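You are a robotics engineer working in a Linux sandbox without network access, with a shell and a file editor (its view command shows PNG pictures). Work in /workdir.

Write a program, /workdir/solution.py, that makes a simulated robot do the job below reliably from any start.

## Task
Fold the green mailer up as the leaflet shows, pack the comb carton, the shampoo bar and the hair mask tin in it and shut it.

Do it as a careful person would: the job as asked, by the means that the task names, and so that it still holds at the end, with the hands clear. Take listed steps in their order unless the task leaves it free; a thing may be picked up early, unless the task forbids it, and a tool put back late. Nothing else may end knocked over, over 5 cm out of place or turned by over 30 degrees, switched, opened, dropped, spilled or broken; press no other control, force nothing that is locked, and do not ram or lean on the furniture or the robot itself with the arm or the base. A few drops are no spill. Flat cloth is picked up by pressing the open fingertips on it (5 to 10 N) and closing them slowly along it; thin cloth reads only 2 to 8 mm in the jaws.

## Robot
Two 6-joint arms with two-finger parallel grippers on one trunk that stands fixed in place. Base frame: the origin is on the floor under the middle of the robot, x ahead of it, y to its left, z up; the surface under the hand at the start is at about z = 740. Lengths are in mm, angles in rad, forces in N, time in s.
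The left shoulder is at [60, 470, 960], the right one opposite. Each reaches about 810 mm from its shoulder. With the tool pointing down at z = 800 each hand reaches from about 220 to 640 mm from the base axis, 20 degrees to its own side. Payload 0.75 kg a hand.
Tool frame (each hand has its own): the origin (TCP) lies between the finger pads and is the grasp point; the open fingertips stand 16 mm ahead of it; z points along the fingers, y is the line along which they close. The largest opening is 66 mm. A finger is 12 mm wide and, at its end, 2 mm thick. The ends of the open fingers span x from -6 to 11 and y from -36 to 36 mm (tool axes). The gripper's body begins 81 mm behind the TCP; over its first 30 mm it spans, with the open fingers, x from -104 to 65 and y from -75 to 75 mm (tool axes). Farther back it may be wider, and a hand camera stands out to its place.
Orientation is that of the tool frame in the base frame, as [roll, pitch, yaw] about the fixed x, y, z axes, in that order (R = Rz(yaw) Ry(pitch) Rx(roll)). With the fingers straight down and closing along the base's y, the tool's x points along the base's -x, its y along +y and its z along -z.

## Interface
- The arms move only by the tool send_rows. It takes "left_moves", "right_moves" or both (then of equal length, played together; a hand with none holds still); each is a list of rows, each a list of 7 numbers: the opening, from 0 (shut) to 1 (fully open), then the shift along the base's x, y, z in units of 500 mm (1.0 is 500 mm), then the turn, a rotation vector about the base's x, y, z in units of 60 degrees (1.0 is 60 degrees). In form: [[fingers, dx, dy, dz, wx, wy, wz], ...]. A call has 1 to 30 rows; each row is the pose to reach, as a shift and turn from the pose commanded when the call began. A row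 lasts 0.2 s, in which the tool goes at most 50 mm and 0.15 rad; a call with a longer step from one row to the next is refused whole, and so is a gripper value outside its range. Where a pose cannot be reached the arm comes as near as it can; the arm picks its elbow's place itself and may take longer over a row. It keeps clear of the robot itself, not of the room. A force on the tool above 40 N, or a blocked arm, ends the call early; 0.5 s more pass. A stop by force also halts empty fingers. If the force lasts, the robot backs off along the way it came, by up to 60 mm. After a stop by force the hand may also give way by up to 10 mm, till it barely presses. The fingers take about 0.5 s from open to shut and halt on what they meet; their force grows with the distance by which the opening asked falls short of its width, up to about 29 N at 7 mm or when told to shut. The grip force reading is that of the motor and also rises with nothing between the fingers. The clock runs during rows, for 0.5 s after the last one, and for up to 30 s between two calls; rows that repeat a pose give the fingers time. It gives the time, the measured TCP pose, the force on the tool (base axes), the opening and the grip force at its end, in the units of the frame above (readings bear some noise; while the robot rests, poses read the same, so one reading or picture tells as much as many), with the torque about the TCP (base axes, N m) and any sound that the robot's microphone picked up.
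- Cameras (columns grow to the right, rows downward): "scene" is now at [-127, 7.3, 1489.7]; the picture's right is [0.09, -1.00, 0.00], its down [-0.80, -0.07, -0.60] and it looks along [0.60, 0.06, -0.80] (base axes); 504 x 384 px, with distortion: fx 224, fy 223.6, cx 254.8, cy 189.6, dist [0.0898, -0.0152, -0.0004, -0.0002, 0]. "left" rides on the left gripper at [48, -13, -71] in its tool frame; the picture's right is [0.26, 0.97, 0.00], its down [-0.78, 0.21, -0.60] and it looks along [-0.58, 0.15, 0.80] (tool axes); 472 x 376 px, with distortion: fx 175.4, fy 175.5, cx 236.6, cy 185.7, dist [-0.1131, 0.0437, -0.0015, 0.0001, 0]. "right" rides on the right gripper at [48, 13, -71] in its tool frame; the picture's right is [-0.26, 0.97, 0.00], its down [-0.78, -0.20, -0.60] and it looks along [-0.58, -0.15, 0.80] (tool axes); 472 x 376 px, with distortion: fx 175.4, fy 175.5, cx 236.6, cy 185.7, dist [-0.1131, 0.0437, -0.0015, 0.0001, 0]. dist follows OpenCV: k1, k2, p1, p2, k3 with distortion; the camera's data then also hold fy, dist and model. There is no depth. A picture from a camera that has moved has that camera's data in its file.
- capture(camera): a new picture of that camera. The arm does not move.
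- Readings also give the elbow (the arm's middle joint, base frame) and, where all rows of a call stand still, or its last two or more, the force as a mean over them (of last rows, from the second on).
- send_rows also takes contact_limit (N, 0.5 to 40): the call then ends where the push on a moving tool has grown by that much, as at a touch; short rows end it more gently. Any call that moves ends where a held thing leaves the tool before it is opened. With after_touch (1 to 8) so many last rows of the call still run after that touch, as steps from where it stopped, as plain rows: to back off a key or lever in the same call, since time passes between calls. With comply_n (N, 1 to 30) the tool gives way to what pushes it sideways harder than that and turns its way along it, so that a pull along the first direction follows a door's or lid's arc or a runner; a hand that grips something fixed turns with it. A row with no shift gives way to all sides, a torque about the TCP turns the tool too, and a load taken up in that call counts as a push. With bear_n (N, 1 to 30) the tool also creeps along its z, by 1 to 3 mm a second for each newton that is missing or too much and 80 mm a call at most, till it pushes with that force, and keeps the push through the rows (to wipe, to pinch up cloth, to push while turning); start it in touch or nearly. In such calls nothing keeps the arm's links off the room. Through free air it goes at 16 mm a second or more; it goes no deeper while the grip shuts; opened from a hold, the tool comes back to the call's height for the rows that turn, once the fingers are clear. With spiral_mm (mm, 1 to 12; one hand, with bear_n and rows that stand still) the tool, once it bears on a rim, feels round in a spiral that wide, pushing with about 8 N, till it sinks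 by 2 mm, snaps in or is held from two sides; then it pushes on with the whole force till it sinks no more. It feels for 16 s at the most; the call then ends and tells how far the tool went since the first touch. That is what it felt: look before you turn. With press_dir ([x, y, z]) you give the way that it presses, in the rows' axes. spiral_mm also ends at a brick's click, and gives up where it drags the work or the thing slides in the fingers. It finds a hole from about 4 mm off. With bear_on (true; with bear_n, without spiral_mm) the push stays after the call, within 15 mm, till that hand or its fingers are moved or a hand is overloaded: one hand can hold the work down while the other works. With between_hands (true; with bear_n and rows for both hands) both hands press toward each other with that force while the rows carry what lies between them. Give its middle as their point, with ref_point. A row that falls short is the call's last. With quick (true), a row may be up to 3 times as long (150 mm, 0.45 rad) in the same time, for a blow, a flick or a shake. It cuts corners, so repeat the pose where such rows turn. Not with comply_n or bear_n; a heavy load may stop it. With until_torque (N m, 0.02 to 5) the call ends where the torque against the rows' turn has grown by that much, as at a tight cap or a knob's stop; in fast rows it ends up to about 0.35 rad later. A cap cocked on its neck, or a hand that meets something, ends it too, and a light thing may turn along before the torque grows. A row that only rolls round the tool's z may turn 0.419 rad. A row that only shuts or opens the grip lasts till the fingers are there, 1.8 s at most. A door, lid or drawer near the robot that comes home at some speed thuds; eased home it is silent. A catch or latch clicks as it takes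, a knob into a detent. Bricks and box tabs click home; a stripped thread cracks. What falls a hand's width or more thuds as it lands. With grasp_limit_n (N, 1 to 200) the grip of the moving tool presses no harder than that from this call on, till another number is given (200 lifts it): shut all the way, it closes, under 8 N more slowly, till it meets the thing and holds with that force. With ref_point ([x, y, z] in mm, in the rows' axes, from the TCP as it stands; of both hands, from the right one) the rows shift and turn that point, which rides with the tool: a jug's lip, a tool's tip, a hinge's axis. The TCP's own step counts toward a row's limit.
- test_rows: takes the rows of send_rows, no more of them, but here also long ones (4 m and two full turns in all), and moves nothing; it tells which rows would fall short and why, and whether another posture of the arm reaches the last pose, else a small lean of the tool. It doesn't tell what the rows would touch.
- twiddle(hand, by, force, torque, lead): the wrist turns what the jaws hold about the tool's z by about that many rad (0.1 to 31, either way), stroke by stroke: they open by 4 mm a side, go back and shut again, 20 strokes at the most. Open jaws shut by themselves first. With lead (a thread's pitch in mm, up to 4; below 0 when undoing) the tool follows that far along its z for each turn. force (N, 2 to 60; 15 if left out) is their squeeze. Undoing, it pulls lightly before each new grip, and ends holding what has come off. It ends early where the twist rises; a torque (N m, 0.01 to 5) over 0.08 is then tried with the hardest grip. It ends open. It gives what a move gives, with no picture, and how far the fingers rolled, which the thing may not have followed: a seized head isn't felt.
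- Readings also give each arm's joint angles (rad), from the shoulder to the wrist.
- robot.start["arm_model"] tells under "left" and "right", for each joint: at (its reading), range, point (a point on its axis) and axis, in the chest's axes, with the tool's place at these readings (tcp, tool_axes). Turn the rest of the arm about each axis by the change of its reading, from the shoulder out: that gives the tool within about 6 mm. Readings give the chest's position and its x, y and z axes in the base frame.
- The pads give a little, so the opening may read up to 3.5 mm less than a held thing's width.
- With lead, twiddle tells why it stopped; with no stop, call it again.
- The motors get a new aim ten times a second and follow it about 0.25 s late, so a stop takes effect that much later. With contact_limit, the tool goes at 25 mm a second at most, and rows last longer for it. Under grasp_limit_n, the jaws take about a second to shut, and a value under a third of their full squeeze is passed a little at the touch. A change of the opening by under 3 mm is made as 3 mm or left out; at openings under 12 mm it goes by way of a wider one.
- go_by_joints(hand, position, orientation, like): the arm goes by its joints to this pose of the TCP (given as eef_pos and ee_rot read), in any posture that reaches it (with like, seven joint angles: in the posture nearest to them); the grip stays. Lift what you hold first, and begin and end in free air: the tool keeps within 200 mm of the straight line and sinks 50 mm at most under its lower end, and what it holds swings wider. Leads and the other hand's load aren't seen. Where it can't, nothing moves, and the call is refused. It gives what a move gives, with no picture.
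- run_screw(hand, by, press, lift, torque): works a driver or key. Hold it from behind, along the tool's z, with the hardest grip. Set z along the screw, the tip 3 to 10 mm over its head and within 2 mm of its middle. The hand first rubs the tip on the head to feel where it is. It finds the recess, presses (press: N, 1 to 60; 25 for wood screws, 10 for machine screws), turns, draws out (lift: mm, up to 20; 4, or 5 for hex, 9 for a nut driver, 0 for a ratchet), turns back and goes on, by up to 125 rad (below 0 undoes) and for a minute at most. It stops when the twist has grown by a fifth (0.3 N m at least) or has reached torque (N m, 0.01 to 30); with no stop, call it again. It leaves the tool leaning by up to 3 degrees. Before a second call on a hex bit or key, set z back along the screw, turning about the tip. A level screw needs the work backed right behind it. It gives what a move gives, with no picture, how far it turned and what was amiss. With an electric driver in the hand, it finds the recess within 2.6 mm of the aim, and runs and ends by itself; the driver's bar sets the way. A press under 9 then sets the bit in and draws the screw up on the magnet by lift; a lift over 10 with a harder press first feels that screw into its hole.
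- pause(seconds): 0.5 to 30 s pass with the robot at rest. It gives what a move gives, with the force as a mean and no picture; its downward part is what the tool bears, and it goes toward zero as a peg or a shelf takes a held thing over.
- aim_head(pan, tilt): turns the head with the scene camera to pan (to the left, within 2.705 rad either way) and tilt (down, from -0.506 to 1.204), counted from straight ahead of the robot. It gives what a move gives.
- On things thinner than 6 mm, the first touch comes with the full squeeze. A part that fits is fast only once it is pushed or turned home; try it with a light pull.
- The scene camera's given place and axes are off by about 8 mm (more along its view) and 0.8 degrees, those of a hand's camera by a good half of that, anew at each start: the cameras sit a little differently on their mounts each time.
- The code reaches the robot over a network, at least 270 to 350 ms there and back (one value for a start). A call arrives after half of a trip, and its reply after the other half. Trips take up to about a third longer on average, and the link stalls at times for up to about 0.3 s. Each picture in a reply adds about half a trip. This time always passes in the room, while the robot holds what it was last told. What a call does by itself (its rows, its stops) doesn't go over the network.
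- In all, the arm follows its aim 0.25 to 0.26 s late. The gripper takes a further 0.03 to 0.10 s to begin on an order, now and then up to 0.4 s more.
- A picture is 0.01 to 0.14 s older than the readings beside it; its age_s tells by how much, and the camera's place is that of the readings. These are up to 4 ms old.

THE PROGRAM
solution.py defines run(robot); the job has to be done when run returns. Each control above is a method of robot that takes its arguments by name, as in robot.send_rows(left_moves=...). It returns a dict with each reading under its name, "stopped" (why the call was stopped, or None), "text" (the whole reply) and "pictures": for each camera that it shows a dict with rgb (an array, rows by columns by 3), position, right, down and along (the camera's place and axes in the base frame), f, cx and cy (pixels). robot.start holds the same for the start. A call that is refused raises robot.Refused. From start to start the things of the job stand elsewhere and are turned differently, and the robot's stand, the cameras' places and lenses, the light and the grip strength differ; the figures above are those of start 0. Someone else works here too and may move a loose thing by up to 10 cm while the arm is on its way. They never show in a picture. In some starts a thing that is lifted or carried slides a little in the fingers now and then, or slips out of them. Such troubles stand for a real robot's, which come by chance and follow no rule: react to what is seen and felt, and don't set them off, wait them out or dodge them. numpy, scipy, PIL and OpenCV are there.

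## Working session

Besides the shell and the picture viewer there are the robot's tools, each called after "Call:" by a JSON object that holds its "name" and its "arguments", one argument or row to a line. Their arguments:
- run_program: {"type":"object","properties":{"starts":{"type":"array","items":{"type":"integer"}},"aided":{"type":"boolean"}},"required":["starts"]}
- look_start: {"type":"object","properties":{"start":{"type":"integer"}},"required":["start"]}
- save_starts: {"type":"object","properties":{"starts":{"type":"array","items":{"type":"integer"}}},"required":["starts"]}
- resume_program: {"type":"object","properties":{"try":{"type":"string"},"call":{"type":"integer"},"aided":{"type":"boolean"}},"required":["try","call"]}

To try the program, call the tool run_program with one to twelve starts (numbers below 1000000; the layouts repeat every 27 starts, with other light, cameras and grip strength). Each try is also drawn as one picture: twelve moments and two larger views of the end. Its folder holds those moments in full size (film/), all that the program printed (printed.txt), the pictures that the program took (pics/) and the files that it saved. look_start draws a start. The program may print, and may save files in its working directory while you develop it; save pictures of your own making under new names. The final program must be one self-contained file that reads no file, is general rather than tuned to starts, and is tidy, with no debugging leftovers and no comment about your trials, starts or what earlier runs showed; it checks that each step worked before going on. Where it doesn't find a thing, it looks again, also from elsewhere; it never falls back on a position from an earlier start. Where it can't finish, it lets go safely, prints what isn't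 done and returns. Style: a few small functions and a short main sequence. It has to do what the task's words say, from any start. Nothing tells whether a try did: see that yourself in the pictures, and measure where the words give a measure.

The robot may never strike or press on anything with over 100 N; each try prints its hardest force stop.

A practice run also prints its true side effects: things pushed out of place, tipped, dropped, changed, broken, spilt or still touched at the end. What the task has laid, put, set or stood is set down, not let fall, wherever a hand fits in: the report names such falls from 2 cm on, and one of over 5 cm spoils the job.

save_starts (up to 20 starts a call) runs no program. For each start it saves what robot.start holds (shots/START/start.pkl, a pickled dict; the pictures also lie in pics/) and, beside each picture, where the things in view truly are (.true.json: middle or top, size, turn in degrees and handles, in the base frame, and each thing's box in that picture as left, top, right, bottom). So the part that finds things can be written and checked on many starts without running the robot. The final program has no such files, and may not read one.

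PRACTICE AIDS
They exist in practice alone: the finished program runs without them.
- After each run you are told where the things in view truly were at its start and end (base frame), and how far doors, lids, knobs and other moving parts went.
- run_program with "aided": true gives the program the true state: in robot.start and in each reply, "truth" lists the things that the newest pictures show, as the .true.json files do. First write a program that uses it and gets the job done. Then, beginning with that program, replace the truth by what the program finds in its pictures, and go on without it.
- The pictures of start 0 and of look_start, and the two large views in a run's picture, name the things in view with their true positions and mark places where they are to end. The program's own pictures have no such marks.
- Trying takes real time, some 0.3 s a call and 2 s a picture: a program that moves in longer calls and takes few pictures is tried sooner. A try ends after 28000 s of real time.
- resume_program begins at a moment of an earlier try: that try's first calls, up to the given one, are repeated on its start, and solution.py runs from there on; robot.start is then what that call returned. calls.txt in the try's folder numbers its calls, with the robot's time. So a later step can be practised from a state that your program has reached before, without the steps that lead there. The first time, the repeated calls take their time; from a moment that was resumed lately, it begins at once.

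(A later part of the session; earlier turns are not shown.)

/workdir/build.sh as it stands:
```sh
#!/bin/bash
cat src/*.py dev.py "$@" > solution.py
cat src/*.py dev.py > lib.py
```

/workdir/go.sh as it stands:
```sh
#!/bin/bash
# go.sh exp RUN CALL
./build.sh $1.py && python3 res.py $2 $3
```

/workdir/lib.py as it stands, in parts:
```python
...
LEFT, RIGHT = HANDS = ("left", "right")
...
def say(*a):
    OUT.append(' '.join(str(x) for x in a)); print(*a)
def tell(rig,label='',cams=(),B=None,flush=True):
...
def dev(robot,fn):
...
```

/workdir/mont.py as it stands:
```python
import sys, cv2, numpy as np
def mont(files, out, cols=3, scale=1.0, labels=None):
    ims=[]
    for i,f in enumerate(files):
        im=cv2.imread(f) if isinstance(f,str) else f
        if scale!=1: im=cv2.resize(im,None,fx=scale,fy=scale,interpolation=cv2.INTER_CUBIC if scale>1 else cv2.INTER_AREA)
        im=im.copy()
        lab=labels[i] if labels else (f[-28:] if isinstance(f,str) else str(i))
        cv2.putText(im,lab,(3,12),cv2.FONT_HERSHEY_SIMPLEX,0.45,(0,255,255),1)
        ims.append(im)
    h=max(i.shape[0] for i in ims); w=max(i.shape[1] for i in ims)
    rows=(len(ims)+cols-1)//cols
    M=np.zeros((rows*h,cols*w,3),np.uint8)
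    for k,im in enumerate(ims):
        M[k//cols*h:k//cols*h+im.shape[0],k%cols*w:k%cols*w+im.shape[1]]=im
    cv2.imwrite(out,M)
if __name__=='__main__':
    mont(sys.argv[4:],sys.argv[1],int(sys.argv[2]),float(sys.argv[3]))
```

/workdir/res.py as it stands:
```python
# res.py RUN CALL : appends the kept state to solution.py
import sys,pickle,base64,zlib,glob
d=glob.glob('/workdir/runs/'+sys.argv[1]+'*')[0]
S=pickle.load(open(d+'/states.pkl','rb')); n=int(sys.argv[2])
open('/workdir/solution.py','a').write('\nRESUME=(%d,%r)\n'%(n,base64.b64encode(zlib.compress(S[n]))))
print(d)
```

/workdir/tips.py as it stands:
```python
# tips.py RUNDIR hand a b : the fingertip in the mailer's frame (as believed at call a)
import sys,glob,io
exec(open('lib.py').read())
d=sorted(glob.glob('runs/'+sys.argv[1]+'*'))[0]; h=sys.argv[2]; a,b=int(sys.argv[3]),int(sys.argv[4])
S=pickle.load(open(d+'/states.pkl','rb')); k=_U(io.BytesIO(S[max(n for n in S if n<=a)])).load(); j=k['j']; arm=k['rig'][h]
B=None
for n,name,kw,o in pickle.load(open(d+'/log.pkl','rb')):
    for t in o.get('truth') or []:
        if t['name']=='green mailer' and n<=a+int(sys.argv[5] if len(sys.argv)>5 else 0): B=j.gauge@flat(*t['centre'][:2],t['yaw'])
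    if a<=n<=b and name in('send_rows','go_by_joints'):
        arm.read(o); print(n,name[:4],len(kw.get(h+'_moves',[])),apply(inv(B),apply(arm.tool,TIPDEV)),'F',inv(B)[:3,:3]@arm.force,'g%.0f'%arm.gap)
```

Call:
{"name": "run_program", "arguments": {
  "starts": [149,150,151,152,153,154,155,169],
  "aided": true
}}

```text
start 149: the program ran to its end; ended at 951 s after 304 calls; force stops 0; side effects: none; picture: runs/100_start149/film.png
truly, at the start (base frame, mm): green mailer middle [395.0, -198.0, 741.0], turned -115.0 degrees; comb carton middle [409.0, 223.0, 748.0], turned 167.0 degrees; green mailer inside top [399.0, -200.0, 743.0], turned -115.0 degrees; shampoo bar middle [312.0, 139.0, 750.0], turned -13.0 degrees; hair mask tin middle [516.0, 129.0, 749.0], turned -156.0 degrees; green mailer back wall middle [481.0, -238.0, 741.0], turned to -0.0 degrees (shut 90.0, open 0.0); green mailer right outer wall middle [341.0, -316.0, 741.0], turned to -0.0 degrees (shut 90.0, open 0.0); green mailer front wall middle [310.0, -159.0, 741.0], turned to 0.0 degrees (shut 90.0, open 0.0); green mailer right back ear middle [431.0, -343.0, 741.0], turned to 0.0 degrees (shut 90.0, open 0.0); green mailer left outer wall middle [449.0, -81.0, 741.0], turned to -0.0 degrees (shut 90.0, open 0.0); green mailer left back ear middle [528.0, -132.0, 741.0], turned to 0.0 degrees (shut 90.0, open 0.0); green mailer right wall top middle [325.0, -351.0, 741.0], turned to 0.0 degrees (shut 90.0, open 0.0); green mailer right front ear middle [262.0, -265.0, 741.0], turned to -0.0 degrees (shut 90.0, open 0.0); green mailer lid middle [565.0, -277.0, 741.0], turned to -0.0 degrees (shut 90.0, open 0.0); green mailer left front ear middle [359.0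, -54.0, 741.0], turned to -0.0 degrees (shut 90.0, open 0.0); green mailer left wall top middle [465.0, -46.0, 741.0], turned to 0.0 degrees (shut 90.0, open 0.0)
truly, at the end (base frame, mm): green mailer right wall top middle [423.0, -107.0, 812.0], turned to 90.9 degrees (shut 90.0, open 0.0); green mailer right outer wall middle [423.0, -110.0, 777.0], turned to 89.6 degrees (shut 90.0, open 0.0); green mailer right inner wall middle [423.0, -103.0, 777.0], turned to 88.5 degrees (shut 90.0, open 0.0); green mailer left wall top middle [414.0, 73.0, 813.0], turned to 90.3 degrees (shut 90.0, open 0.0); green mailer left outer wall middle [414.0, 77.0, 777.0], turned to 89.6 degrees (shut 90.0, open 0.0); green mailer lid middle [419.0, -17.0, 810.0], turned to 91.2 degrees (shut 90.0, open 0.0); green mailer front wall middle [359.0, -20.0, 777.0], turned to 89.3 degrees (shut 90.0, open 0.0)
truly, parts that move: green mailer back wall turns from 90 (shut) to 0 (open) degrees: -0 at the start, -0.2 to 92.3 on the way, 91.1 at the end; green mailer right outer wall turns from 90 (shut) to 0 (open) degrees: -0 at the start, -0.1 to 90.3 on the way, 89.6 at the end; green mailer front wall turns from 90 (shut) to 0 (open) degrees: 0 at the start, 0 to 158.8 on the way, 89.3 at the end; green mailer right back ear turns from 90 (shut) to 0 (open) degrees: 0 at the start, 0 to 160.1 on the way, 89.5 at the end; green mailer left outer wall turns from 90 (shut) to 0 (open) degrees: -0 at the start, -0 to 90.3 on the way, 89.6 at the end; green mailer left back ear turns from 90 (shut) to 0 (open) degrees: 0 at the start, 0 to 105.4 on the way, 89.5 at the end; green mailer right wall top turns from 90 (shut) to 0 (open) degrees: 0 at the start, 0 to 97.9 on the way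, 90.9 at the end; green mailer right front ear turns from 90 (shut) to 0 (open) degrees: -0 at the start, -68.6 to 124 on the way, 89.5 at the end

start 150: the program ran to its end; ended at 975 s after 311 calls; force stops 0; side effects: none; picture: runs/100_start150/film.png
truly, at the start (base frame, mm): green mailer middle [319.0, -130.0, 741.0], turned -63.0 degrees; comb carton middle [566.0, 238.0, 748.0], turned -43.0 degrees; green mailer inside top [323.0, -128.0, 743.0], turned -63.0 degrees; shampoo bar middle [293.0, 233.0, 750.0], turned 2.0 degrees; hair mask tin middle [386.0, 181.0, 749.0], turned -169.0 degrees; green mailer left lid wing middle [436.0, 52.0, 741.0], turned to 0.0 degrees (shut 90.0, open 0.0); green mailer left back ear middle [349.0, 16.0, 741.0], turned to 0.0 degrees (shut 90.0, open 0.0); green mailer left inner wall middle [225.0, 53.0, 741.0], turned to 0.0 degrees (shut 90.0, open 0.0); green mailer left outer wall middle [260.0, -16.0, 741.0], turned to -0.0 degrees (shut 90.0, open 0.0); green mailer left front ear middle [183.0, -69.0, 741.0], turned to -0.0 degrees (shut 90.0, open 0.0); green mailer left wall top middle [242.0, 19.0, 741.0], turned to 0.0 degrees (shut 90.0, open 0.0); green mailer front wall middle [235.0, -173.0, 741.0], turned to 0.0 degrees (shut 90.0, open 0.0); green mailer back wall middle [403.0, -87.0, 741.0], turned to -0.0 degrees (shut 90.0, open 0.0); green mailer right outer wall middle [378.0, -245.0, 741.0], turned to -0.0 degrees (shut 90.0, open 0.0); green mailer lid middle [486.0, -45.0, 741.0], turned to -0.0 degrees (shut 90.0, open 0.0); green mailer right front ear middle [289.0, -276.0, 741.0], turned to -0.0 degrees (shut 90.0, open 0.0)
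truly, at the end (base frame, mm): green mailer right wall top middle [421.0, -105.0, 813.0], turned to 89.7 degrees (shut 90.0, open 0.0); green mailer right outer wall middle [422.0, -108.0, 777.0], turned to 89.6 degrees (shut 90.0, open 0.0); green mailer left wall top middle [417.0, 75.0, 812.0], turned to 92.3 degrees (shut 90.0, open 0.0); green mailer left outer wall middle [417.0, 79.0, 777.0], turned to 89.6 degrees (shut 90.0, open 0.0); green mailer lid middle [419.0, -15.0, 810.0], turned to 91.2 degrees (shut 90.0, open 0.0); green mailer front wall middle [360.0, -16.0, 777.0], turned to 89.3 degrees (shut 90.0, open 0.0)
truly, parts that move: green mailer left lid wing turns from 90 (shut) to 0 (open) degrees: 0 at the start, 0 to 172 on the way, 99 at the end; green mailer left back ear turns from 90 (shut) to 0 (open) degrees: 0 at the start, 0 to 105.9 on the way, 89.5 at the end; green mailer left inner wall turns from 90 (shut) to 0 (open) degrees: 0 at the start, 0 to 99.5 on the way, 87.1 at the end; green mailer left outer wall turns from 90 (shut) to 0 (open) degrees: -0 at the start, -0 to 90.3 on the way, 89.6 at the end; green mailer left front ear turns from 90 (shut) to 0 (open) degrees: -0 at the start, -72.4 to 122.6 on the way, 89.5 at the end; green mailer left wall top turns from 90 (shut) to 0 (open) degrees: 0 at the start, 0 to 98 on the way, 92.3 at the end; green mailer front wall turns from 90 (shut) to 0 (open) degrees: 0 at the start, 0 to 159.7 on the way, 89.3 at the end; green mailer back wall turns from 90 (shut) to 0 (open) degrees: -0 at the start, -0.5 to 92.3 on the way, 91.1 at the end

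start 151: the program ran to its end; ended at 719 s after 255 calls; force stops 0; side effects: order bar is still touched; picture: runs/100_start151/film.png
truly, at the start (base frame, mm): green mailer middle [312.0, -93.0, 741.0], turned -67.0 degrees; comb carton middle [424.0, 241.0, 748.0], turned -109.0 degrees; green mailer inside top [315.0, -92.0, 743.0], turned -67.0 degrees; shampoo bar middle [603.0, 223.0, 750.0], turned -158.0 degrees; hair mask tin middle [333.0, 206.0, 749.0], turned 160.0 degrees; green mailer front wall middle [225.0, -131.0, 741.0], turned to 0.0 degrees (shut 90.0, open 0.0); green mailer left front ear middle [180.0, -23.0, 741.0], turned to -0.0 degrees (shut 90.0, open 0.0); green mailer left outer wall middle [261.0, 25.0, 741.0], turned to -0.0 degrees (shut 90.0, open 0.0); green mailer back wall middle [399.0, -56.0, 741.0], turned to -0.0 degrees (shut 90.0, open 0.0); green mailer right front ear middle [272.0, -237.0, 741.0], turned to -0.0 degrees (shut 90.0, open 0.0); green mailer left lid wing middle [441.0, 81.0, 741.0], turned to 0.0 degrees (shut 90.0, open 0.0); green mailer right outer wall middle [363.0, -212.0, 741.0], turned to -0.0 degrees (shut 90.0, open 0.0); green mailer left wall top middle [245.0, 61.0, 741.0], turned to 0.0 degrees (shut 90.0, open 0.0); green mailer left back ear middle [351.0, 50.0, 741.0], turned to 0.0 degrees (shut 90.0, open 0.0); green mailer right back ear middle [443.0, -163.0, 741.0], turned to 0.0 degrees (shut 90.0, open 0.0); green mailer right wall top middle [378.0, -248.0, 741.0], turned to 0.0 degrees (shut 90.0, open 0.0)
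truly, at the end (base frame, mm): green mailer middle [329.0, -118.0, 800.0], turned -155.0 degrees; comb carton middle [330.0, -130.0, 764.0], turned 25.0 degrees; green mailer inside top [330.0, -119.0, 797.0], turned -155.0 degrees; shampoo bar middle [356.0, -258.0, 841.0], turned -179.0 degrees; hair mask tin middle [320.0, -645.0, 749.0], turned 101.0 degrees; green mailer right wall top middle [277.0, -220.0, 802.0], turned to 90.2 degrees (shut 90.0, open 0.0); green mailer front wall middle [343.0, -149.0, 860.0], turned to 89.3 degrees (shut 90.0, open 0.0); green mailer lid middle [384.0, -235.0, 742.0], turned to -0.0 degrees (shut 90.0, open 0.0); green mailer right inner wall middle [266.0, -187.0, 801.0], turned to 89.3 degrees (shut 90.0, open 0.0); green mailer right outer wall middle [259.0, -190.0, 801.0], turned to 89.6 degrees (shut 90.0, open 0.0); green mailer right lid wing middle [286.0, -281.0, 742.0], turned to 0.0 degrees (shut 90.0, open 0.0); green mailer tuck flap middle [422.0, -315.0, 742.0], turned to 0.7 degrees (shut 90.0, open 0.0); green mailer back wall middle [344.0, -151.0, 742.0], turned to 89.1 degrees (shut 90.0, open 0.0); green mailer left wall top middle [441.0, -143.0, 802.0], turned to 90.1 degrees (shut 90.0, open 0.0); green mailer left inner wall middle [422.0, -113.0, 801.0], turned to 89.3 degrees (shut 90.0, open 0.0); green mailer left outer wall middle [429.0, -110.0, 801.0], turned to 89.6 degrees (shut 90.0, open 0.0)
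truly, parts that move: green mailer front wall turns from 90 (shut) to 0 (open) degrees: 0 at the start, 0 to 154.9 on the way, 89.3 at the end; green mailer left front ear turns from 90 (shut) to 0 (open) degrees: -0 at the start, -55.4 to 121.8 on the way, 89.5 at the end; green mailer left outer wall turns from 90 (shut) to 0 (open) degrees: -0 at the start, -0 to 90.3 on the way, 89.6 at the end; green mailer back wall turns from 90 (shut) to 0 (open) degrees: -0 at the start, -0.7 to 92.4 on the way, 89.1 at the end; green mailer right front ear turns from 90 (shut) to 0 (open) degrees: -0 at the start, -55.4 to 122.4 on the way, 89.5 at the end; green mailer left lid wing turns from 90 (shut) to 0 (open) degrees: 0 at the start, 0 to 0.6 on the way, 0.5 at the end; green mailer right outer wall turns from 90 (shut) to 0 (open) degrees: -0 at the start, -0 to 90.3 on the way, 89.6 at the end; green mailer left wall top turns from 90 (shut) to 0 (open) degrees: 0 at the start, 0 to 97.9 on the way, 90.1 at the end

start 152: the program ran to its end; ended at 924 s after 309 calls; force stops 0; side effects: none; picture: runs/100_start152/film.png
truly, at the start (base frame, mm): green mailer middle [290.0, -83.0, 741.0], turned -103.0 degrees; comb carton middle [592.0, 120.0, 748.0], turned 5.0 degrees; green mailer inside top [293.0, -84.0, 743.0], turned -103.0 degrees; shampoo bar middle [332.0, 210.0, 750.0], turned -171.0 degrees; hair mask tin middle [489.0, 219.0, 749.0], turned 0.0 degrees; green mailer back wall middle [382.0, -104.0, 741.0], turned to -0.0 degrees (shut 90.0, open 0.0); green mailer right back ear middle [354.0, -217.0, 741.0], turned to 0.0 degrees (shut 90.0, open 0.0); green mailer right outer wall middle [260.0, -208.0, 741.0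], turned to -0.0 degrees (shut 90.0, open 0.0); green mailer lid middle [472.0, -125.0, 741.0], turned to -0.0 degrees (shut 90.0, open 0.0); green mailer front wall middle [198.0, -61.0, 741.0], turned to 0.0 degrees (shut 90.0, open 0.0); green mailer left back ear middle [407.0, 10.0, 741.0], turned to 0.0 degrees (shut 90.0, open 0.0); green mailer right wall top middle [252.0, -246.0, 741.0], turned to 0.0 degrees (shut 90.0, open 0.0); green mailer left outer wall middle [319.0, 43.0, 741.0], turned to -0.0 degrees (shut 90.0, open 0.0); green mailer right lid wing middle [448.0, -231.0, 741.0], turned to 0.0 degrees (shut 90.0, open 0.0); green mailer right front ear middle [172.0, -175.0, 741.0], turned to -0.0 degrees (shut 90.0, open 0.0); green mailer right inner wall middle [243.0, -283.0, 741.0], turned to 0.0 degrees (shut 90.0, open 0.0)
truly, at the end (base frame, mm): green mailer right wall top middle [419.0, -108.0, 812.0], turned to 90.6 degrees (shut 90.0, open 0.0); green mailer right outer wall middle [419.0, -112.0, 777.0], turned to 89.6 degrees (shut 90.0, open 0.0); green mailer right inner wall middle [419.0, -105.0, 777.0], turned to 88.9 degrees (shut 90.0, open 0.0); green mailer left wall top middle [411.0, 72.0, 812.0], turned to 92.0 degrees (shut 90.0, open 0.0); green mailer left outer wall middle [411.0, 75.0, 777.0], turned to 89.6 degrees (shut 90.0, open 0.0); green mailer left inner wall middle [411.0, 68.0, 777.0], turned to 87.4 degrees (shut 90.0, open 0.0); green mailer lid middle [415.0, -18.0, 810.0], turned to 91.2 degrees (shut 90.0, open 0.0); green mailer front wall middle [356.0, -21.0, 777.0], turned to 89.3 degrees (shut 90.0, open 0.0)
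truly, parts that move: green mailer back wall turns from 90 (shut) to 0 (open) degrees: -0 at the start, -0.2 to 92.4 on the way, 91.1 at the end; green mailer right back ear turns from 90 (shut) to 0 (open) degrees: 0 at the start, 0 to 157.3 on the way, 89.5 at the end; green mailer right outer wall turns from 90 (shut) to 0 (open) degrees: -0 at the start, -0.2 to 90.3 on the way, 89.6 at the end; green mailer lid turns from 90 (shut) to 0 (open) degrees: -0 at the start, -4.5 to 91.2 on the way, 91.2 at the end; green mailer front wall turns from 90 (shut) to 0 (open) degrees: 0 at the start, 0 to 159 on the way, 89.3 at the end; green mailer left back ear turns from 90 (shut) to 0 (open) degrees: 0 at the start, 0 to 106.1 on the way, 89.5 at the end; green mailer right wall top turns from 90 (shut) to 0 (open) degrees: 0 at the start, 0 to 96.8 on the way, 90.6 at the end; green mailer left outer wall turns from 90 (shut) to 0 (open) degrees: -0 at the start, -0 to 90.3 on the way, 89.6 at the end

start 153: the program ran to its end; ended at 921 s after 303 calls; force stops 0; side effects: none; picture: runs/100_start153/film.png
truly, at the start (base frame, mm): green mailer middle [289.0, -91.0, 741.0], turned -72.0 degrees; comb carton middle [525.0, 113.0, 748.0], turned -7.0 degrees; green mailer inside top [292.0, -90.0, 743.0], turned -72.0 degrees; shampoo bar middle [459.0, 200.0, 750.0], turned 132.0 degrees; hair mask tin middle [367.0, 179.0, 749.0], turned 91.0 degrees; green mailer back wall middle [378.0, -62.0, 741.0], turned to -0.0 degrees (shut 90.0, open 0.0); green mailer left lid wing middle [432.0, 71.0, 741.0], turned to 0.0 degrees (shut 90.0, open 0.0); green mailer right outer wall middle [329.0, -214.0, 741.0], turned to -0.0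 degrees (shut 90.0, open 0.0); green mailer right back ear middle [414.0, -173.0, 741.0], turned to 0.0 degrees (shut 90.0, open 0.0); green mailer left back ear middle [340.0, 48.0, 741.0], turned to 0.0 degrees (shut 90.0, open 0.0); green mailer front wall middle [199.0, -121.0, 741.0], turned to 0.0 degrees (shut 90.0, open 0.0); green mailer right wall top middle [341.0, -251.0, 741.0], turned to 0.0 degrees (shut 90.0, open 0.0); green mailer right front ear middle [237.0, -231.0, 741.0], turned to -0.0 degrees (shut 90.0, open 0.0); green mailer left inner wall middle [224.0, 104.0, 741.0], turned to 0.0 degrees (shut 90.0, open 0.0); green mailer left wall top middle [236.0, 68.0, 741.0], turned to 0.0 degrees (shut 90.0, open 0.0); green mailer lid middle [466.0, -32.0, 741.0], turned to -0.0 degrees (shut 90.0, open 0.0)
truly, at the end (base frame, mm): green mailer right wall top middle [435.0, -114.0, 813.0], turned to 89.8 degrees (shut 90.0, open 0.0); green mailer right outer wall middle [436.0, -117.0, 777.0], turned to 89.6 degrees (shut 90.0, open 0.0); green mailer right inner wall middle [435.0, -110.0, 778.0], turned to 89.6 degrees (shut 90.0, open 0.0); green mailer left wall top middle [411.0, 65.0, 812.0], turned to 90.7 degrees (shut 90.0, open 0.0); green mailer left outer wall middle [410.0, 68.0, 777.0], turned to 89.6 degrees (shut 90.0, open 0.0); green mailer left inner wall middle [411.0, 61.0, 777.0], turned to 88.7 degrees (shut 90.0, open 0.0); green mailer front wall middle [364.0, -33.0, 777.0], turned to 89.3 degrees (shut 90.0, open 0.0); green mailer lid middle [423.0, -24.0, 810.0], turned to 91.2 degrees (shut 90.0, open 0.0)
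truly, parts that move: green mailer back wall turns from 90 (shut) to 0 (open) degrees: -0 at the start, -0.4 to 92.3 on the way, 91.1 at the end; green mailer left lid wing turns from 90 (shut) to 0 (open) degrees: 0 at the start, 0 to 172 on the way, 98.9 at the end; green mailer right outer wall turns from 90 (shut) to 0 (open) degrees: -0 at the start, -0.1 to 90.3 on the way, 89.6 at the end; green mailer right back ear turns from 90 (shut) to 0 (open) degrees: 0 at the start, 0 to 160.2 on the way, 89.5 at the end; green mailer left back ear turns from 90 (shut) to 0 (open) degrees: 0 at the start, 0 to 105.8 on the way, 89.5 at the end; green mailer front wall turns from 90 (shut) to 0 (open) degrees: 0 at the start, 0 to 159.6 on the way, 89.3 at the end; green mailer right wall top turns from 90 (shut) to 0 (open) degrees: 0 at the start, 0 to 95.9 on the way, 89.8 at the end; green mailer right front ear turns from 90 (shut) to 0 (open) degrees: -0 at the start, -71.3 to 124.5 on the way, 89.5 at the end

start 154: the program ran to its end; ended at 907 s after 303 calls; force stops 0; side effects: none; picture: runs/100_start154/film.png
truly, at the start (base frame, mm): green mailer middle [269.0, -62.0, 741.0], turned -91.0 degrees; comb carton middle [595.0, 198.0, 748.0], turned -150.0 degrees; green mailer inside top [273.0, -62.0, 743.0], turned -91.0 degrees; shampoo bar middle [368.0, 247.0, 750.0], turned -87.0 degrees; hair mask tin middle [466.0, 175.0, 749.0], turned -77.0 degrees; green mailer back wall middle [364.0, -63.0, 741.0], turned to -0.0 degrees (shut 90.0, open 0.0); green mailer left back ear middle [364.0, 53.0, 741.0], turned to 0.0 degrees (shut 90.0, open 0.0); green mailer lid middle [456.0, -64.0, 741.0], turned to -0.0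 degrees (shut 90.0, open 0.0); green mailer left outer wall middle [271.0, 67.0, 741.0], turned to -0.0 degrees (shut 90.0, open 0.0); green mailer right back ear middle [360.0, -179.0, 741.0], turned to 0.0 degrees (shut 90.0, open 0.0); green mailer left lid wing middle [458.0, 44.0, 741.0], turned to 0.0 degrees (shut 90.0, open 0.0); green mailer right lid wing middle [455.0, -173.0, 741.0], turned to 0.0 degrees (shut 90.0, open 0.0); green mailer left wall top middle [271.0, 106.0, 741.0], turned to 0.0 degrees (shut 90.0, open 0.0); green mailer right outer wall middle [267.0, -191.0, 741.0], turned to -0.0 degrees (shut 90.0, open 0.0); green mailer front wall middle [175.0, -61.0, 741.0], turned to -0.0 degrees (shut 90.0, open 0.0); green mailer left front ear middle [177.0, 56.0, 741.0], turned to -0.0 degrees (shut 90.0, open 0.0)
truly, at the end (base frame, mm): green mailer right wall top middle [442.0, -114.0, 812.0], turned to 90.4 degrees (shut 90.0, open 0.0); green mailer right outer wall middle [442.0, -118.0, 777.0], turned to 89.6 degrees (shut 90.0, open 0.0); green mailer right inner wall middle [441.0, -111.0, 777.0], turned to 89.0 degrees (shut 90.0, open 0.0); green mailer left wall top middle [421.0, 65.0, 813.0], turned to 89.7 degrees (shut 90.0, open 0.0); green mailer left outer wall middle [420.0, 68.0, 777.0], turned to 89.6 degrees (shut 90.0, open 0.0); green mailer lid middle [431.0, -25.0, 810.0], turned to 91.2 degrees (shut 90.0, open 0.0); green mailer front wall middle [372.0, -32.0, 777.0], turned to 89.3 degrees (shut 90.0, open 0.0)
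truly, parts that move: green mailer back wall turns from 90 (shut) to 0 (open) degrees: -0 at the start, -0.6 to 92.3 on the way, 91.1 at the end; green mailer left back ear turns from 90 (shut) to 0 (open) degrees: 0 at the start, 0 to 106.7 on the way, 89.5 at the end; green mailer lid turns from 90 (shut) to 0 (open) degrees: -0 at the start, -4.6 to 91.2 on the way, 91.2 at the end; green mailer left outer wall turns from 90 (shut) to 0 (open) degrees: -0 at the start, -0 to 90.3 on the way, 89.6 at the end; green mailer right back ear turns from 90 (shut) to 0 (open) degrees: 0 at the start, 0 to 163.1 on the way, 89.5 at the end; green mailer left lid wing turns from 90 (shut) to 0 (open) degrees: 0 at the start, 0 to 172 on the way, 98.9 at the end; green mailer right lid wing turns from 90 (shut) to 0 (open) degrees: 0 at the start, -1.4 to 172 on the way, 98.3 at the end; green mailer left wall top turns from 90 (shut) to 0 (open) degrees: 0 at the start, 0 to 98.2 on the way, 89.7 at the end

start 155: the program ran to its end; ended at 959 s after 308 calls; force stops 0; side effects: none; picture: runs/100_start155/film.png
truly, at the start (base frame, mm): green mailer middle [360.0, -157.0, 741.0], turned -111.0 degrees; comb carton middle [654.0, 185.0, 748.0], turned 158.0 degrees; green mailer inside top [364.0, -159.0, 743.0], turned -111.0 degrees; shampoo bar middle [408.0, 214.0, 750.0], turned -66.0 degrees; hair mask tin middle [491.0, 164.0, 749.0], turned 5.0 degrees; green mailer back wall middle [448.0, -191.0, 741.0], turned to -0.0 degrees (shut 90.0, open 0.0); green mailer right outer wall middle [313.0, -278.0, 741.0], turned to -0.0 degrees (shut 90.0, open 0.0); green mailer right back ear middle [405.0, -299.0, 741.0], turned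 to 0.0 degrees (shut 90.0, open 0.0); green mailer front wall middle [272.0, -123.0, 741.0], turned to 0.0 degrees (shut 90.0, open 0.0); green mailer right wall top middle [299.0, -314.0, 741.0], turned to 0.0 degrees (shut 90.0, open 0.0); green mailer right front ear middle [231.0, -232.0, 741.0], turned to -0.0 degrees (shut 90.0, open 0.0); green mailer left outer wall middle [406.0, -37.0, 741.0], turned to -0.0 degrees (shut 90.0, open 0.0); green mailer left back ear middle [489.0, -82.0, 741.0], turned to 0.0 degrees (shut 90.0, open 0.0); green mailer left front ear middle [315.0, -15.0, 741.0], turned to -0.0 degrees (shut 90.0, open 0.0); green mailer left inner wall middle [434.0, 35.0, 741.0], turned to 0.0 degrees (shut 90.0, open 0.0); green mailer lid middle [535.0, -225.0, 741.0], turned to -0.0 degrees (shut 90.0, open 0.0)
truly, at the end (base frame, mm): green mailer right wall top middle [415.0, -106.0, 812.0], turned to 90.9 degrees (shut 90.0, open 0.0); green mailer left wall top middle [414.0, 75.0, 813.0], turned to 89.6 degrees (shut 90.0, open 0.0); green mailer right outer wall middle [415.0, -109.0, 777.0], turned to 89.6 degrees (shut 90.0, open 0.0); green mailer left outer wall middle [414.0, 78.0, 777.0], turned to 89.6 degrees (shut 90.0, open 0.0); green mailer lid middle [415.0, -15.0, 810.0], turned to 91.2 degrees (shut 90.0, open 0.0); green mailer front wall middle [355.0, -16.0, 777.0], turned to 89.3 degrees (shut 90.0, open 0.0)
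truly, parts that move: green mailer back wall turns from 90 (shut) to 0 (open) degrees: -0 at the start, -0.4 to 92.3 on the way, 91.1 at the end; green mailer right outer wall turns from 90 (shut) to 0 (open) degrees: -0 at the start, -0.1 to 90.3 on the way, 89.6 at the end; green mailer right back ear turns from 90 (shut) to 0 (open) degrees: 0 at the start, 0 to 159.3 on the way, 89.5 at the end; green mailer front wall turns from 90 (shut) to 0 (open) degrees: 0 at the start, 0 to 153.3 on the way, 89.3 at the end; green mailer right wall top turns from 90 (shut) to 0 (open) degrees: 0 at the start, 0 to 97.9 on the way, 90.9 at the end; green mailer right front ear turns from 90 (shut) to 0 (open) degrees: -0 at the start, -49.9 to 122.3 on the way, 89.5 at the end; green mailer left outer wall turns from 90 (shut) to 0 (open) degrees: -0 at the start, -0 to 90.3 on the way, 89.6 at the end; green mailer left back ear turns from 90 (shut) to 0 (open) degrees: 0 at the start, 0 to 105.2 on the way, 89.5 at the end

start 169: the program ran to its end; ended at 937 s after 313 calls; force stops 1, the hardest at 40 N; side effects: none; picture: runs/100_start169/film.png
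truly, at the start (base frame, mm): green mailer middle [299.0, -259.0, 741.0], turned -106.0 degrees; comb carton middle [603.0, -47.0, 748.0], turned 1.0 degrees; green mailer inside top [303.0, -260.0, 743.0], turned -106.0 degrees; shampoo bar middle [407.0, 65.0, 750.0], turned -90.0 degrees; hair mask tin middle [457.0, -37.0, 749.0], turned -37.0 degrees; green mailer left inner wall middle [356.0, -61.0, 741.0], turned to 0.0 degrees (shut 90.0, open 0.0); green mailer left wall top middle [345.0, -97.0, 741.0], turned to 0.0 degrees (shut 90.0, open 0.0); green mailer left front ear middle [242.0, -121.0, 741.0], turned to -0.0 degrees (shut 90.0, open 0.0); green mailer left outer wall middle [335.0, -135.0, 741.0], turned to -0.0 degrees (shut 90.0, open 0.0); green mailer back wall middle [390.0, -285.0, 741.0], turned to -0.0 degrees (shut 90.0, open 0.0); green mailer right back ear middle [356.0, -396.0, 741.0], turned to 0.0 degrees (shut 90.0, open 0.0); green mailer right outer wall middle [263.0, -383.0, 741.0], turned to -0.0 degrees (shut 90.0, open 0.0); green mailer lid middle [479.0, -311.0, 741.0], turned to -0.0 degrees (shut 90.0, open 0.0); green mailer right lid wing middle [449.0, -415.0, 741.0], turned to 0.0 degrees (shut 90.0, open 0.0); green mailer right wall top middle [252.0, -420.0, 741.0], turned to 0.0 degrees (shut 90.0, open 0.0); green mailer left back ear middle [421.0, -173.0, 741.0], turned to 0.0 degrees (shut 90.0, open 0.0)
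truly, at the end (base frame, mm): green mailer right wall top middle [425.0, -111.0, 813.0], turned to 90.2 degrees (shut 90.0, open 0.0); green mailer right outer wall middle [426.0, -114.0, 777.0], turned to 89.6 degrees (shut 90.0, open 0.0); green mailer right inner wall middle [425.0, -107.0, 778.0], turned to 89.2 degrees (shut 90.0, open 0.0); green mailer left wall top middle [412.0, 69.0, 812.0], turned to 91.4 degrees (shut 90.0, open 0.0); green mailer left outer wall middle [412.0, 72.0, 777.0], turned to 89.6 degrees (shut 90.0, open 0.0); green mailer lid middle [419.0, -21.0, 810.0], turned to 91.2 degrees (shut 90.0, open 0.0); green mailer front wall middle [359.0, -25.0, 777.0], turned to 89.3 degrees (shut 90.0, open 0.0)
truly, parts that move: green mailer left inner wall turns from 90 (shut) to 0 (open) degrees: 0 at the start, 0 to 109.7 on the way, 88.1 at the end; green mailer left wall top turns from 90 (shut) to 0 (open) degrees: 0 at the start, 0 to 99.5 on the way, 91.4 at the end; green mailer left front ear turns from 90 (shut) to 0 (open) degrees: -0 at the start, -73.3 to 122.3 on the way, 89.5 at the end; green mailer left outer wall turns from 90 (shut) to 0 (open) degrees: -0 at the start, -0 to 90.3 on the way, 89.6 at the end; green mailer back wall turns from 90 (shut) to 0 (open) degrees: -0 at the start, -0.5 to 92.3 on the way, 91.1 at the end; green mailer right back ear turns from 90 (shut) to 0 (open) degrees: 0 at the start, 0 to 154.1 on the way, 89.5 at the end; green mailer right outer wall turns from 90 (shut) to 0 (open) degrees: -0 at the start, -0 to 90.3 on the way, 89.6 at the end; green mailer lid turns from 90 (shut) to 0 (open) degrees: -0 at the start, -1.5 to 91.2 on the way, 91.2 at the end
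```

```bash
cd /workdir; python3 an.py | grep -v "^ *$" | cut -c1-520
```

```text
100_start149 ph:_ ph:20 rfw:71 rfw:91 fbe:105/88 {156 mv1 fit0.49 err1} fls:81/91 diw:88/66/_ {174 mv2 fit0.45 err1} ls:80/_ A+.05 fbe:89/89 diw:_/80/70 ls:80/81 ps:80/81 ps:80/91 st:-1/62/99/98 comb[-1 -4 11] t0 sham[-1 -2 29] t0 hair[-1 -1 48] t0 e:91/88/89/_/90/90/_/98 950s clicks ['167', '167', '210', '210'] 
100_start150 ph:_ ph:15 rfw:70 rfw:92 fbe:105/88 fls:82/91 diw:86/67/_ {177 mv3 fit0.46 err2} ls:81/_ A+.01 fbe:89/89 diw:_/82/68 ls:82/79 ps:82/79 ps:82/90 {240 mv2 fit0.52 err6} st:_/62/99/99 comb[0 0 11] t0 sham[-1 -1 28] t0 hair[0 -2 47] t0 e:91/_/89/_/92/89/99/99 974s clicks ['169', '169', '215', '215'] 
100_start151 ph:_ ph:17 rfw:71 rfw:91 fbe:105/87 fls:81/91 diw:86/64/_ ls:80/_ fbe:89/90 diw:_/81/68 ls:81/80 ps:81/80 ps:81/90 {240 mv3 fit0.49 err7} {255 mv9 fit0.09 err100} 
  EXC the mailer is not to be seen in the shape that it should have [('g', 1782), ('pack', 1506), ('g', 1782), ('pack_good', 1495), ('put_in', 1462), ('_locate', 1749), ('locate', 893), ('require', 29)]
   clicks ['165', '165', '216', '216'] ['press_side left@227', 'pack@232', 'pack_good comb carton@232', 'pack_good shampoo bar@243']
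100_start152 ph:_ ph:20 rfw:70 rfw:92 fbe:105/86 fls:81/91 diw:87/64/_ {170 mv2 fit0.44 err1} ls:80/_ fbe:89/87 diw:_/82/67 ls:83/80 ps:83/80 ps:83/90 st:-1/62/99/98 comb[0 -4 11] t0 sham[-2 -1 28] t0 hair[-3 -1 47] t0 e:91/88/89/_/92/90/_/98 922s clicks ['159', '159', '212', '212'] 
100_start153 ph:_ ph:15 rfw:73 rfw:92 fbe:105/87 fls:81/91 diw:85/66/_ ls:80/_ A+.01 fbe:89/89 diw:_/80/68 ls:81/79 ps:81/79 ps:81/90 {228 mv2 fit0.55 err6} st:-1/62/99/98 comb[0 -2 11] t0 sham[0 -4 29] t0 hair[0 -3 48] t0 A+.01 e:91/_/89/_/90/89/98/98 920s clicks ['159', '159', '205', '205'] 
100_start154 ph:_ ph:17 rfw:70 rfw:92 fbe:104/88 fls:81/90 {154 mv14 fit0.74 err2} diw:87/69/_ ls:80/_ fbe:89/91 diw:_/81/72 ls:81/80 ps:81/80 {218 mv4 fit0.70 err5} ps:81/91 {229 mv2 fit0.63 err6} st:_/63/99/98 comb[2 -2 11] t0 sham[1 0 29] t0 hair[-1 0 48] t0 {296 mv9 fit0.63 err6} A+.01 {299 mv0 fit0.65 err6} A+.02 e:91/_/89/_/89/90/98/98 906s clicks ['165', '165', '205', '205'] 
100_start155 ph:_ ph:21 rfw:67 rfw:91 fbe:101/89 fls:81/90 diw:88/67/_ ls:81/_ fbe:89/89 diw:_/82/71 ls:82/81 ps:81/81 ps:81/91 st:_/63/99/98 comb[1 -3 11] t0 sham[0 1 29] t0 hair[1 1 48] t0 e:91/_/89/_/89/90/99/98 958s clicks ['171', '171', '211', '211'] 
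100_start169 
  [59] shampoo bar NOT SEEN
   ph:_ ph:20 rfw:71 rfw:93 fbe:105/87 fls:81/92 diw:85/72/_ ls:80/_ fbe:89/86 diw:_/82/70 ls:83/79 ps:83/79 ps:83/90 st:-1/63/99/99 comb[-2 -4 11] t0 sham[-3 -2 29] t0 hair[-3 -2 48] t0 {306 mv7 fit0.66 err6} {309 mv1 fit0.65 err6} e:91/_/89/_/91/90/98/99 935s clicks ['159', '159', '211', '211']  [139] ['stops so far: 1, the hardest at 40 N', 'stopped in row 30 (left hand): the force on the tool passed its limit at 40 N (the readings are from a [140] ['stops so far: 1, the hardest at 40 N'] [141] ['stops so far: 1
```

```bash
cd /workdir && tail -14 runs/100_start151/out.txt | cut -c1-250; grep "^   \[2[345][0-9]\] \[" runs/100_start151/printed.txt | cut -c1-200; python3 tips.py 100_start151 right 240 255; grep -B3 -A3 "^\[1[34][0-9] " runs/100_start169/out.txt | cut -c1-220 | head -24;  python3 tips.py 100_start169 left 134 145
```

```text
[230 654s] press_side box[401, -23, 741] -91 t0 | F90 B89 lbe89 LO89 LT81 LI98 RT90 RI89 lid-1 Ltab85.4/3.6 | l [-91  -5 105] e[0 0 0] F[-8 14  1] g0
>> pack
KEPT at call 232
>> pack_good comb carton
KEPT at call 232
   [234] comb carton moved [-1.3 -4.7] err[-2.6 -1.2] -0
   [240] moved [-1.5  2.9  1.1] fit0.49 err[1.4 6.9 1.3]
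[240 681s] put_in box[399, -21, 741] -91 t0 | rfe89 lbe89 rbe89 LO89 LT90 LI89 RO89 RT90 RI89 Ltab85.3/2.5 Rtab85.3/2.5 | l [-189  -20  130] e[0 0 1] F[0 0 0] g0 | r [238 -57  93] e[0 0 0] F[ -1  -2 -10] g41
>> pack_good shampoo bar
KEPT at call 243
   [246] shampoo bar moved [-3.4 -0.3] err[-4.2  0.6] -1
   [255] moved [ 4.8 -8.6 -3. ] fit0.09 err[-100.2  -53.3   62.3]
[255 716s] put_in box[329, -118, 800] -155 t89 | F89 B89 LO89 LT90 LI89 RO89 RT90 RI89 Ltab85.3/2.5 Rtab85.4/2.5 comb[ 4 11 24] t90 | l [-193  -21  130] e[0 0 1] F[ 0  0 -1] g0 | r [231 -29  92] e[0 0 0] F[ -1  -1 -11] g48
EXC the mailer is not to be seen in the shape that it should have [('g', 1782), ('pack', 1506), ('g', 1782), ('pack_good', 1495), ('put_in', 1462), ('_locate', 1749), ('locate', 893), ('require', 29)]
241 send 11 [  3.1 -21.2  92.1] F [ 18.1 -11.9   0.4] g41
242 send 11 [ 0.1  2.5 12.6] F [ 17.1 -14.1   5.4] g41
243 send 4 [1.3 2.  8.8] F [-10.    8.2  -3.8] g48
244 send 30 [487.5  44.3  78.8] F [-1.7 -5.4  3.6] g66
245 send 18 [754.1 -70.4  65.3] F [-6.  -4.8  3.5] g66
247 send 8 [753.  -75.6   3.3] F [0.1 0.9 4.9] g66
248 send 7 [753.7 -75.4   2.7] F [2.9 3.6 6.6] g48
249 send 5 [752.6 -73.9  36.1] F [-0.4 -1.7 -9.3] g48
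250 send 30 [236.7 -37.5  92.2] F [  0.9  -1.  -10.7] g48
>> fold_front_ear left
KEPT at call 125
   [130] moved [-2.4  0.   0.2] fit0.79 err[ 0.7 -1.7  0.2] lfe -35(-40) F 92(92)
[130 364s] fold_front_ear box[385, -52, 742] -121 t0 | F92 B51 lfe-39 rfe-39 rbe87 | l [-119  -80   99] e[0 0 0] F[-13  18  -1] g43 | r [92 33 32] e[ 0  0 -1] F[-6 -4  4] g2
   [137] moved [ 2.7  0.3 -0.2] fit0.58 err[ 1.4 -0.1  0. ] B 82(81)
[137 390s] fold_left_side box[383, -53, 741] -121 t0 | F92 B81 lfe84 rfe-39 lbe87 rbe88 lw1 | l [-97 -19  97] e[-1  0  1] F[ 1 -1 -6] g14 | r [91 21 15] e[ 2  0 -1] F[ 0 -2  9] g2
>> curl_side left
KEPT at call 137
>> dip_inner_wall left
KEPT at call 138
   [145] moved [ 7.8 -9.5  6.1] fit0.72 err[ 1.7 -1.4  0.1] B 86(86) LO 90(90) LT 69(73) LI 17(12)
[145 416s] dip_inner_wall box[372, -55, 741] -115 t0 | F88 B85 lfe90 rfe-39 lbe90 rbe93 LO90 LT72 LI11 lw1 | l [-76  -2  70] e[-2  2  2] F[-5  8  5] g64 | r [88 20 12] e[ 3  0 -2] F[3 3 9] g2
>> lock_side left
KEPT at call 145
   [163] moved [0.3 0.2 0.1] fit0.50 err[ 1.1 -1.6  1.2] B 90(91) LO 90(90) LT 85(81) LI 95(98) ALT -0.08 LO50 LT39 LI69
134 send 14 [-95.5 -18.7  51.8] F [ 7.2 21.2 -5.9] g2
135 send 14 [-95.2 -19.4  96.9] F [ 0.1  1.4 -6.2] g14
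138 send 25 [-260.9  -12.5   43.1] F [ 2.  -6.5  3.7] g0
139 send 30 [-112.5   -2.    68.8] F [ 0.4 -5.7 -0.9] g0
140 go_b 0 [-113.8   -1.8   68.6] F [-1.3  5.7 -1.2] g0
141 go_b 0 [-114.    -1.8   68.5] F [-2.1  5.4 -1.3] g0
142 send 30 [-99.9 -25.4  95.8] F [ -4.4 -17.1   2.8] g64
143 send 9 [-65.6 -20.   69.8] F [-4.4 -8.5  5.3] g64
```

View /workdir/runs/100_start151/film.png

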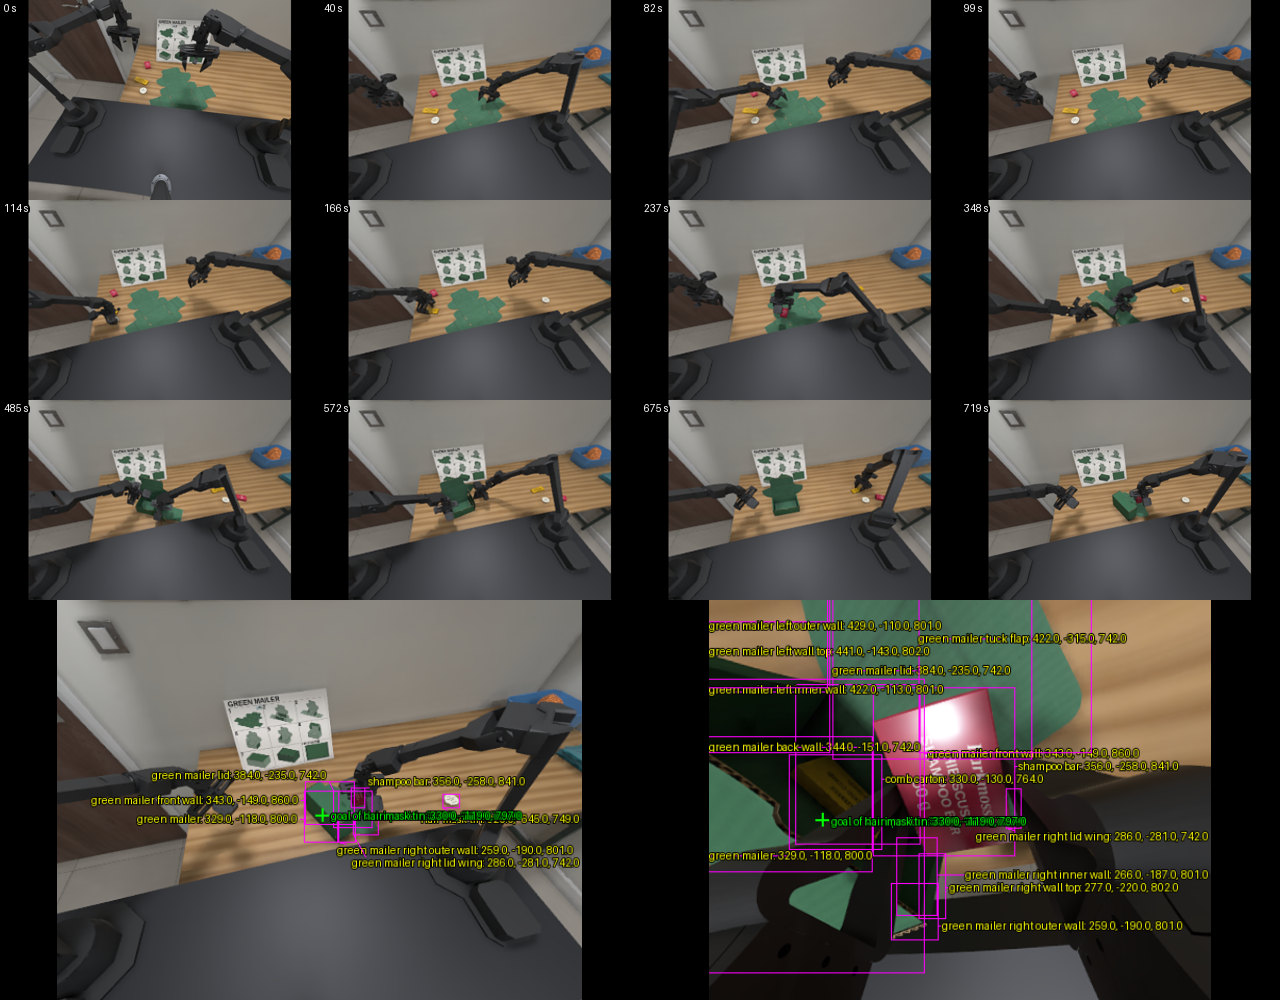

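```bash
cd /workdir && cat > e61.py <<'E'
def main(rig,j=None):
    q,rig.queue=rig.queue,[]; say(len(q)); aims={h:rig[h].aim for h in HANDS}
    tell(rig,'set',(LEFT,RIGHT),j.box,False)
    for a,b in ((0,4),(4,7),(7,10),(10,13),(13,16)):
        rig.queue=q[a:b]; rig.run(); rig.origin={h:q[b-1][h][0] for h in HANDS}
        tell(rig,'row%d'%b,(LEFT,),j.box,False)
def run(robot): dev(robot,main)
E
./go.sh e61 100_start151 243
```

```text
/workdir/runs/100_start151
```

Call:
{"name": "resume_program", "arguments": {
  "try": "runs/100_start151",
  "call": 243,
  "aided": true
}}

```text
start 151: the program ran to its end; ended at 699 s after 11 calls; force stops 0; side effects: order comb was dropped, not set down; comb carton was let fall 7 cm into its place; picture: runs/101_start151/film.png
truly, at the start (base frame, mm): green mailer middle [312.0, -93.0, 741.0], turned -67.0 degrees; comb carton middle [424.0, 241.0, 748.0], turned -109.0 degrees; green mailer inside top [315.0, -92.0, 743.0], turned -67.0 degrees; shampoo bar middle [603.0, 223.0, 750.0], turned -158.0 degrees; hair mask tin middle [333.0, 206.0, 749.0], turned 160.0 degrees; green mailer front wall middle [225.0, -131.0, 741.0], turned to 0.0 degrees (shut 90.0, open 0.0); green mailer left front ear middle [180.0, -23.0, 741.0], turned to -0.0 degrees (shut 90.0, open 0.0); green mailer left outer wall middle [261.0, 25.0, 741.0], turned to -0.0 degrees (shut 90.0, open 0.0); green mailer back wall middle [399.0, -56.0, 741.0], turned to -0.0 degrees (shut 90.0, open 0.0); green mailer right front ear middle [272.0, -237.0, 741.0], turned to -0.0 degrees (shut 90.0, open 0.0); green mailer left lid wing middle [441.0, 81.0, 741.0], turned to 0.0 degrees (shut 90.0, open 0.0); green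 mailer right outer wall middle [363.0, -212.0, 741.0], turned to -0.0 degrees (shut 90.0, open 0.0); green mailer left wall top middle [245.0, 61.0, 741.0], turned to 0.0 degrees (shut 90.0, open 0.0); green mailer left back ear middle [351.0, 50.0, 741.0], turned to 0.0 degrees (shut 90.0, open 0.0); green mailer right back ear middle [443.0, -163.0, 741.0], turned to 0.0 degrees (shut 90.0, open 0.0); green mailer right wall top middle [378.0, -248.0, 741.0], turned to 0.0 degrees (shut 90.0, open 0.0)
truly, at the end (base frame, mm): green mailer middle [359.0, -48.0, 741.0], turned -91.0 degrees; comb carton middle [367.0, -44.0, 751.0], turned 91.0 degrees; green mailer inside top [363.0, -49.0, 743.0], turned -91.0 degrees; shampoo bar middle [317.0, -773.0, 750.0], turned 60.0 degrees; hair mask tin middle [320.0, -645.0, 749.0], turned 101.0 degrees; green mailer left lid wing middle [423.0, 59.0, 870.0], turned to 0.5 degrees (shut 90.0, open 0.0); green mailer right lid wing middle [419.0, -158.0, 870.0], turned to 0.1 degrees (shut 90.0, open 0.0); green mailer right wall top middle [358.0, -139.0, 813.0], turned to 90.2 degrees (shut 90.0, open 0.0); green mailer right outer wall middle [358.0, -142.0, 777.0], turned to 89.6 degrees (shut 90.0, open 0.0); green mailer right inner wall middle [358.0, -135.0, 778.0], turned to 89.2 degrees (shut 90.0, open 0.0); green mailer left wall top middle [361.0, 42.0, 813.0], turned to 90.1 degrees (shut 90.0, open 0.0); green mailer left outer wall middle [361.0, 45.0, 777.0], turned to 89.6 degrees (shut 90.0, open 0.0); green mailer left inner wall middle [361.0, 38.0, 778.0], turned to 89.3 degrees (shut 90.0, open 0.0); green mailer lid middle [421.0, -50.0, 870.0], turned to -0.1 degrees (shut 90.0, open 0.0);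 green mailer front wall middle [300.0, -47.0, 777.0], turned to 89.2 degrees (shut 90.0, open 0.0); green mailer back wall middle [419.0, -49.0, 777.0], turned to 88.9 degrees (shut 90.0, open 0.0)
truly, parts that move: green mailer front wall turns from 90 (shut) to 0 (open) degrees: 0 at the start, 0 to 154.9 on the way, 89.2 at the end; green mailer left front ear turns from 90 (shut) to 0 (open) degrees: -0 at the start, -55.4 to 121.8 on the way, 89.5 at the end; green mailer left outer wall turns from 90 (shut) to 0 (open) degrees: -0 at the start, -0 to 90.3 on the way, 89.6 at the end; green mailer back wall turns from 90 (shut) to 0 (open) degrees: -0 at the start, -0.7 to 92.4 on the way, 88.9 at the end; green mailer right front ear turns from 90 (shut) to 0 (open) degrees: -0 at the start, -55.4 to 122.4 on the way, 89.5 at the end; green mailer left lid wing turns from 90 (shut) to 0 (open) degrees: 0 at the start, 0 to 0.6 on the way, 0.5 at the end; green mailer right outer wall turns from 90 (shut) to 0 (open) degrees: -0 at the start, -0 to 90.3 on the way, 89.6 at the end; green mailer left wall top turns from 90 (shut) to 0 (open) degrees: 0 at the start, 0 to 97.9 on the way, 90.1 at the end
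```

```bash
cd /workdir && d=$(ls -d runs/* | tail -1); cut -c1-260 $d/out.txt; ls $d/pics/*.png | tail -8; python3 mont.py v/a.png 3 0.8 $(ls $d/pics/*left.png | tail -6)
```

```text
15
[245 690s] set box[402, -21, 745] -89 t4 | F89 B86 lfe89 rfe89 lbe89 rbe89 LO89 LT90 LI89 RO89 RT90 RI89 Ltab85.3/2.5 Rtab85.3/2.5 comb[ 2 -2 15] t4 | l [-189  -20  130] e[0 0 1] F[0 0 0] g0 | r [ 0 -5  9] e[-235   45  -84] F[ 8 10 -4] g48
[247 692s] row4 box[394, -23, 790] -89 t4 | F89 B87 rfe89 lbe89 rbe89 LO89 LT90 LI89 RO89 RT90 RI89 Ltab85.3/2.5 Rtab85.3/2.5 comb[ 1 -3 59] t4 | l [-189  -20  130] e[0 0 1] F[0 0 0] g0 | r [  1 -13  54] e[-234   37  -39] F[15 19 -6] g48
[249 694s] row7 box[380, -23, 829] -89 t4 | F89 B87 rfe89 lbe89 rbe89 LO89 LT90 LI89 RO89 RT90 RI89 Ltab85.3/2.5 Rtab85.3/2.5 comb[ 1 -2 98] t4 | l [-189  -20  130] e[0 0 1] F[ 0 -1 -1] g0 | r [  1 -27  93] e[-234   23    0] F[14 19 -4] g48
[251 696s] row10 box[360, -48, 748] -91 t6 | F89 B88 rfe89 lbe89 rbe89 LO89 LT90 LI89 RO89 RT90 RI89 lid-2 Ltab85.3/2.5 Rtab85.3/2.5 comb[-4  8 16] t6 | l [-189  -20  130] e[0 0 1] F[0 0 0] g0 | r [ 87 -35  93] e[-148   15    0] F[ 9 13 -4] g48
[253 698s] row13 box[359, -48, 741] -91 t0 | F89 B88 rfe89 lbe89 rbe89 LO89 LT90 RO89 RT90 RI89 Rtab85.3/2.5 comb[-4  7 11] t0 | l [-189  -20  130] e[0 0 1] F[ 0  0 -1] g0 | r [174 -44  93] e[-61   5   0] F[11 10 -3] g48
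EXC list index out of range []
runs/101_start151/pics/291_left.png
runs/101_start151/pics/292_right.png
runs/101_start151/pics/294_left.png
runs/101_start151/pics/296_left.png
runs/101_start151/pics/298_left.png
runs/101_start151/pics/300_left.png
```

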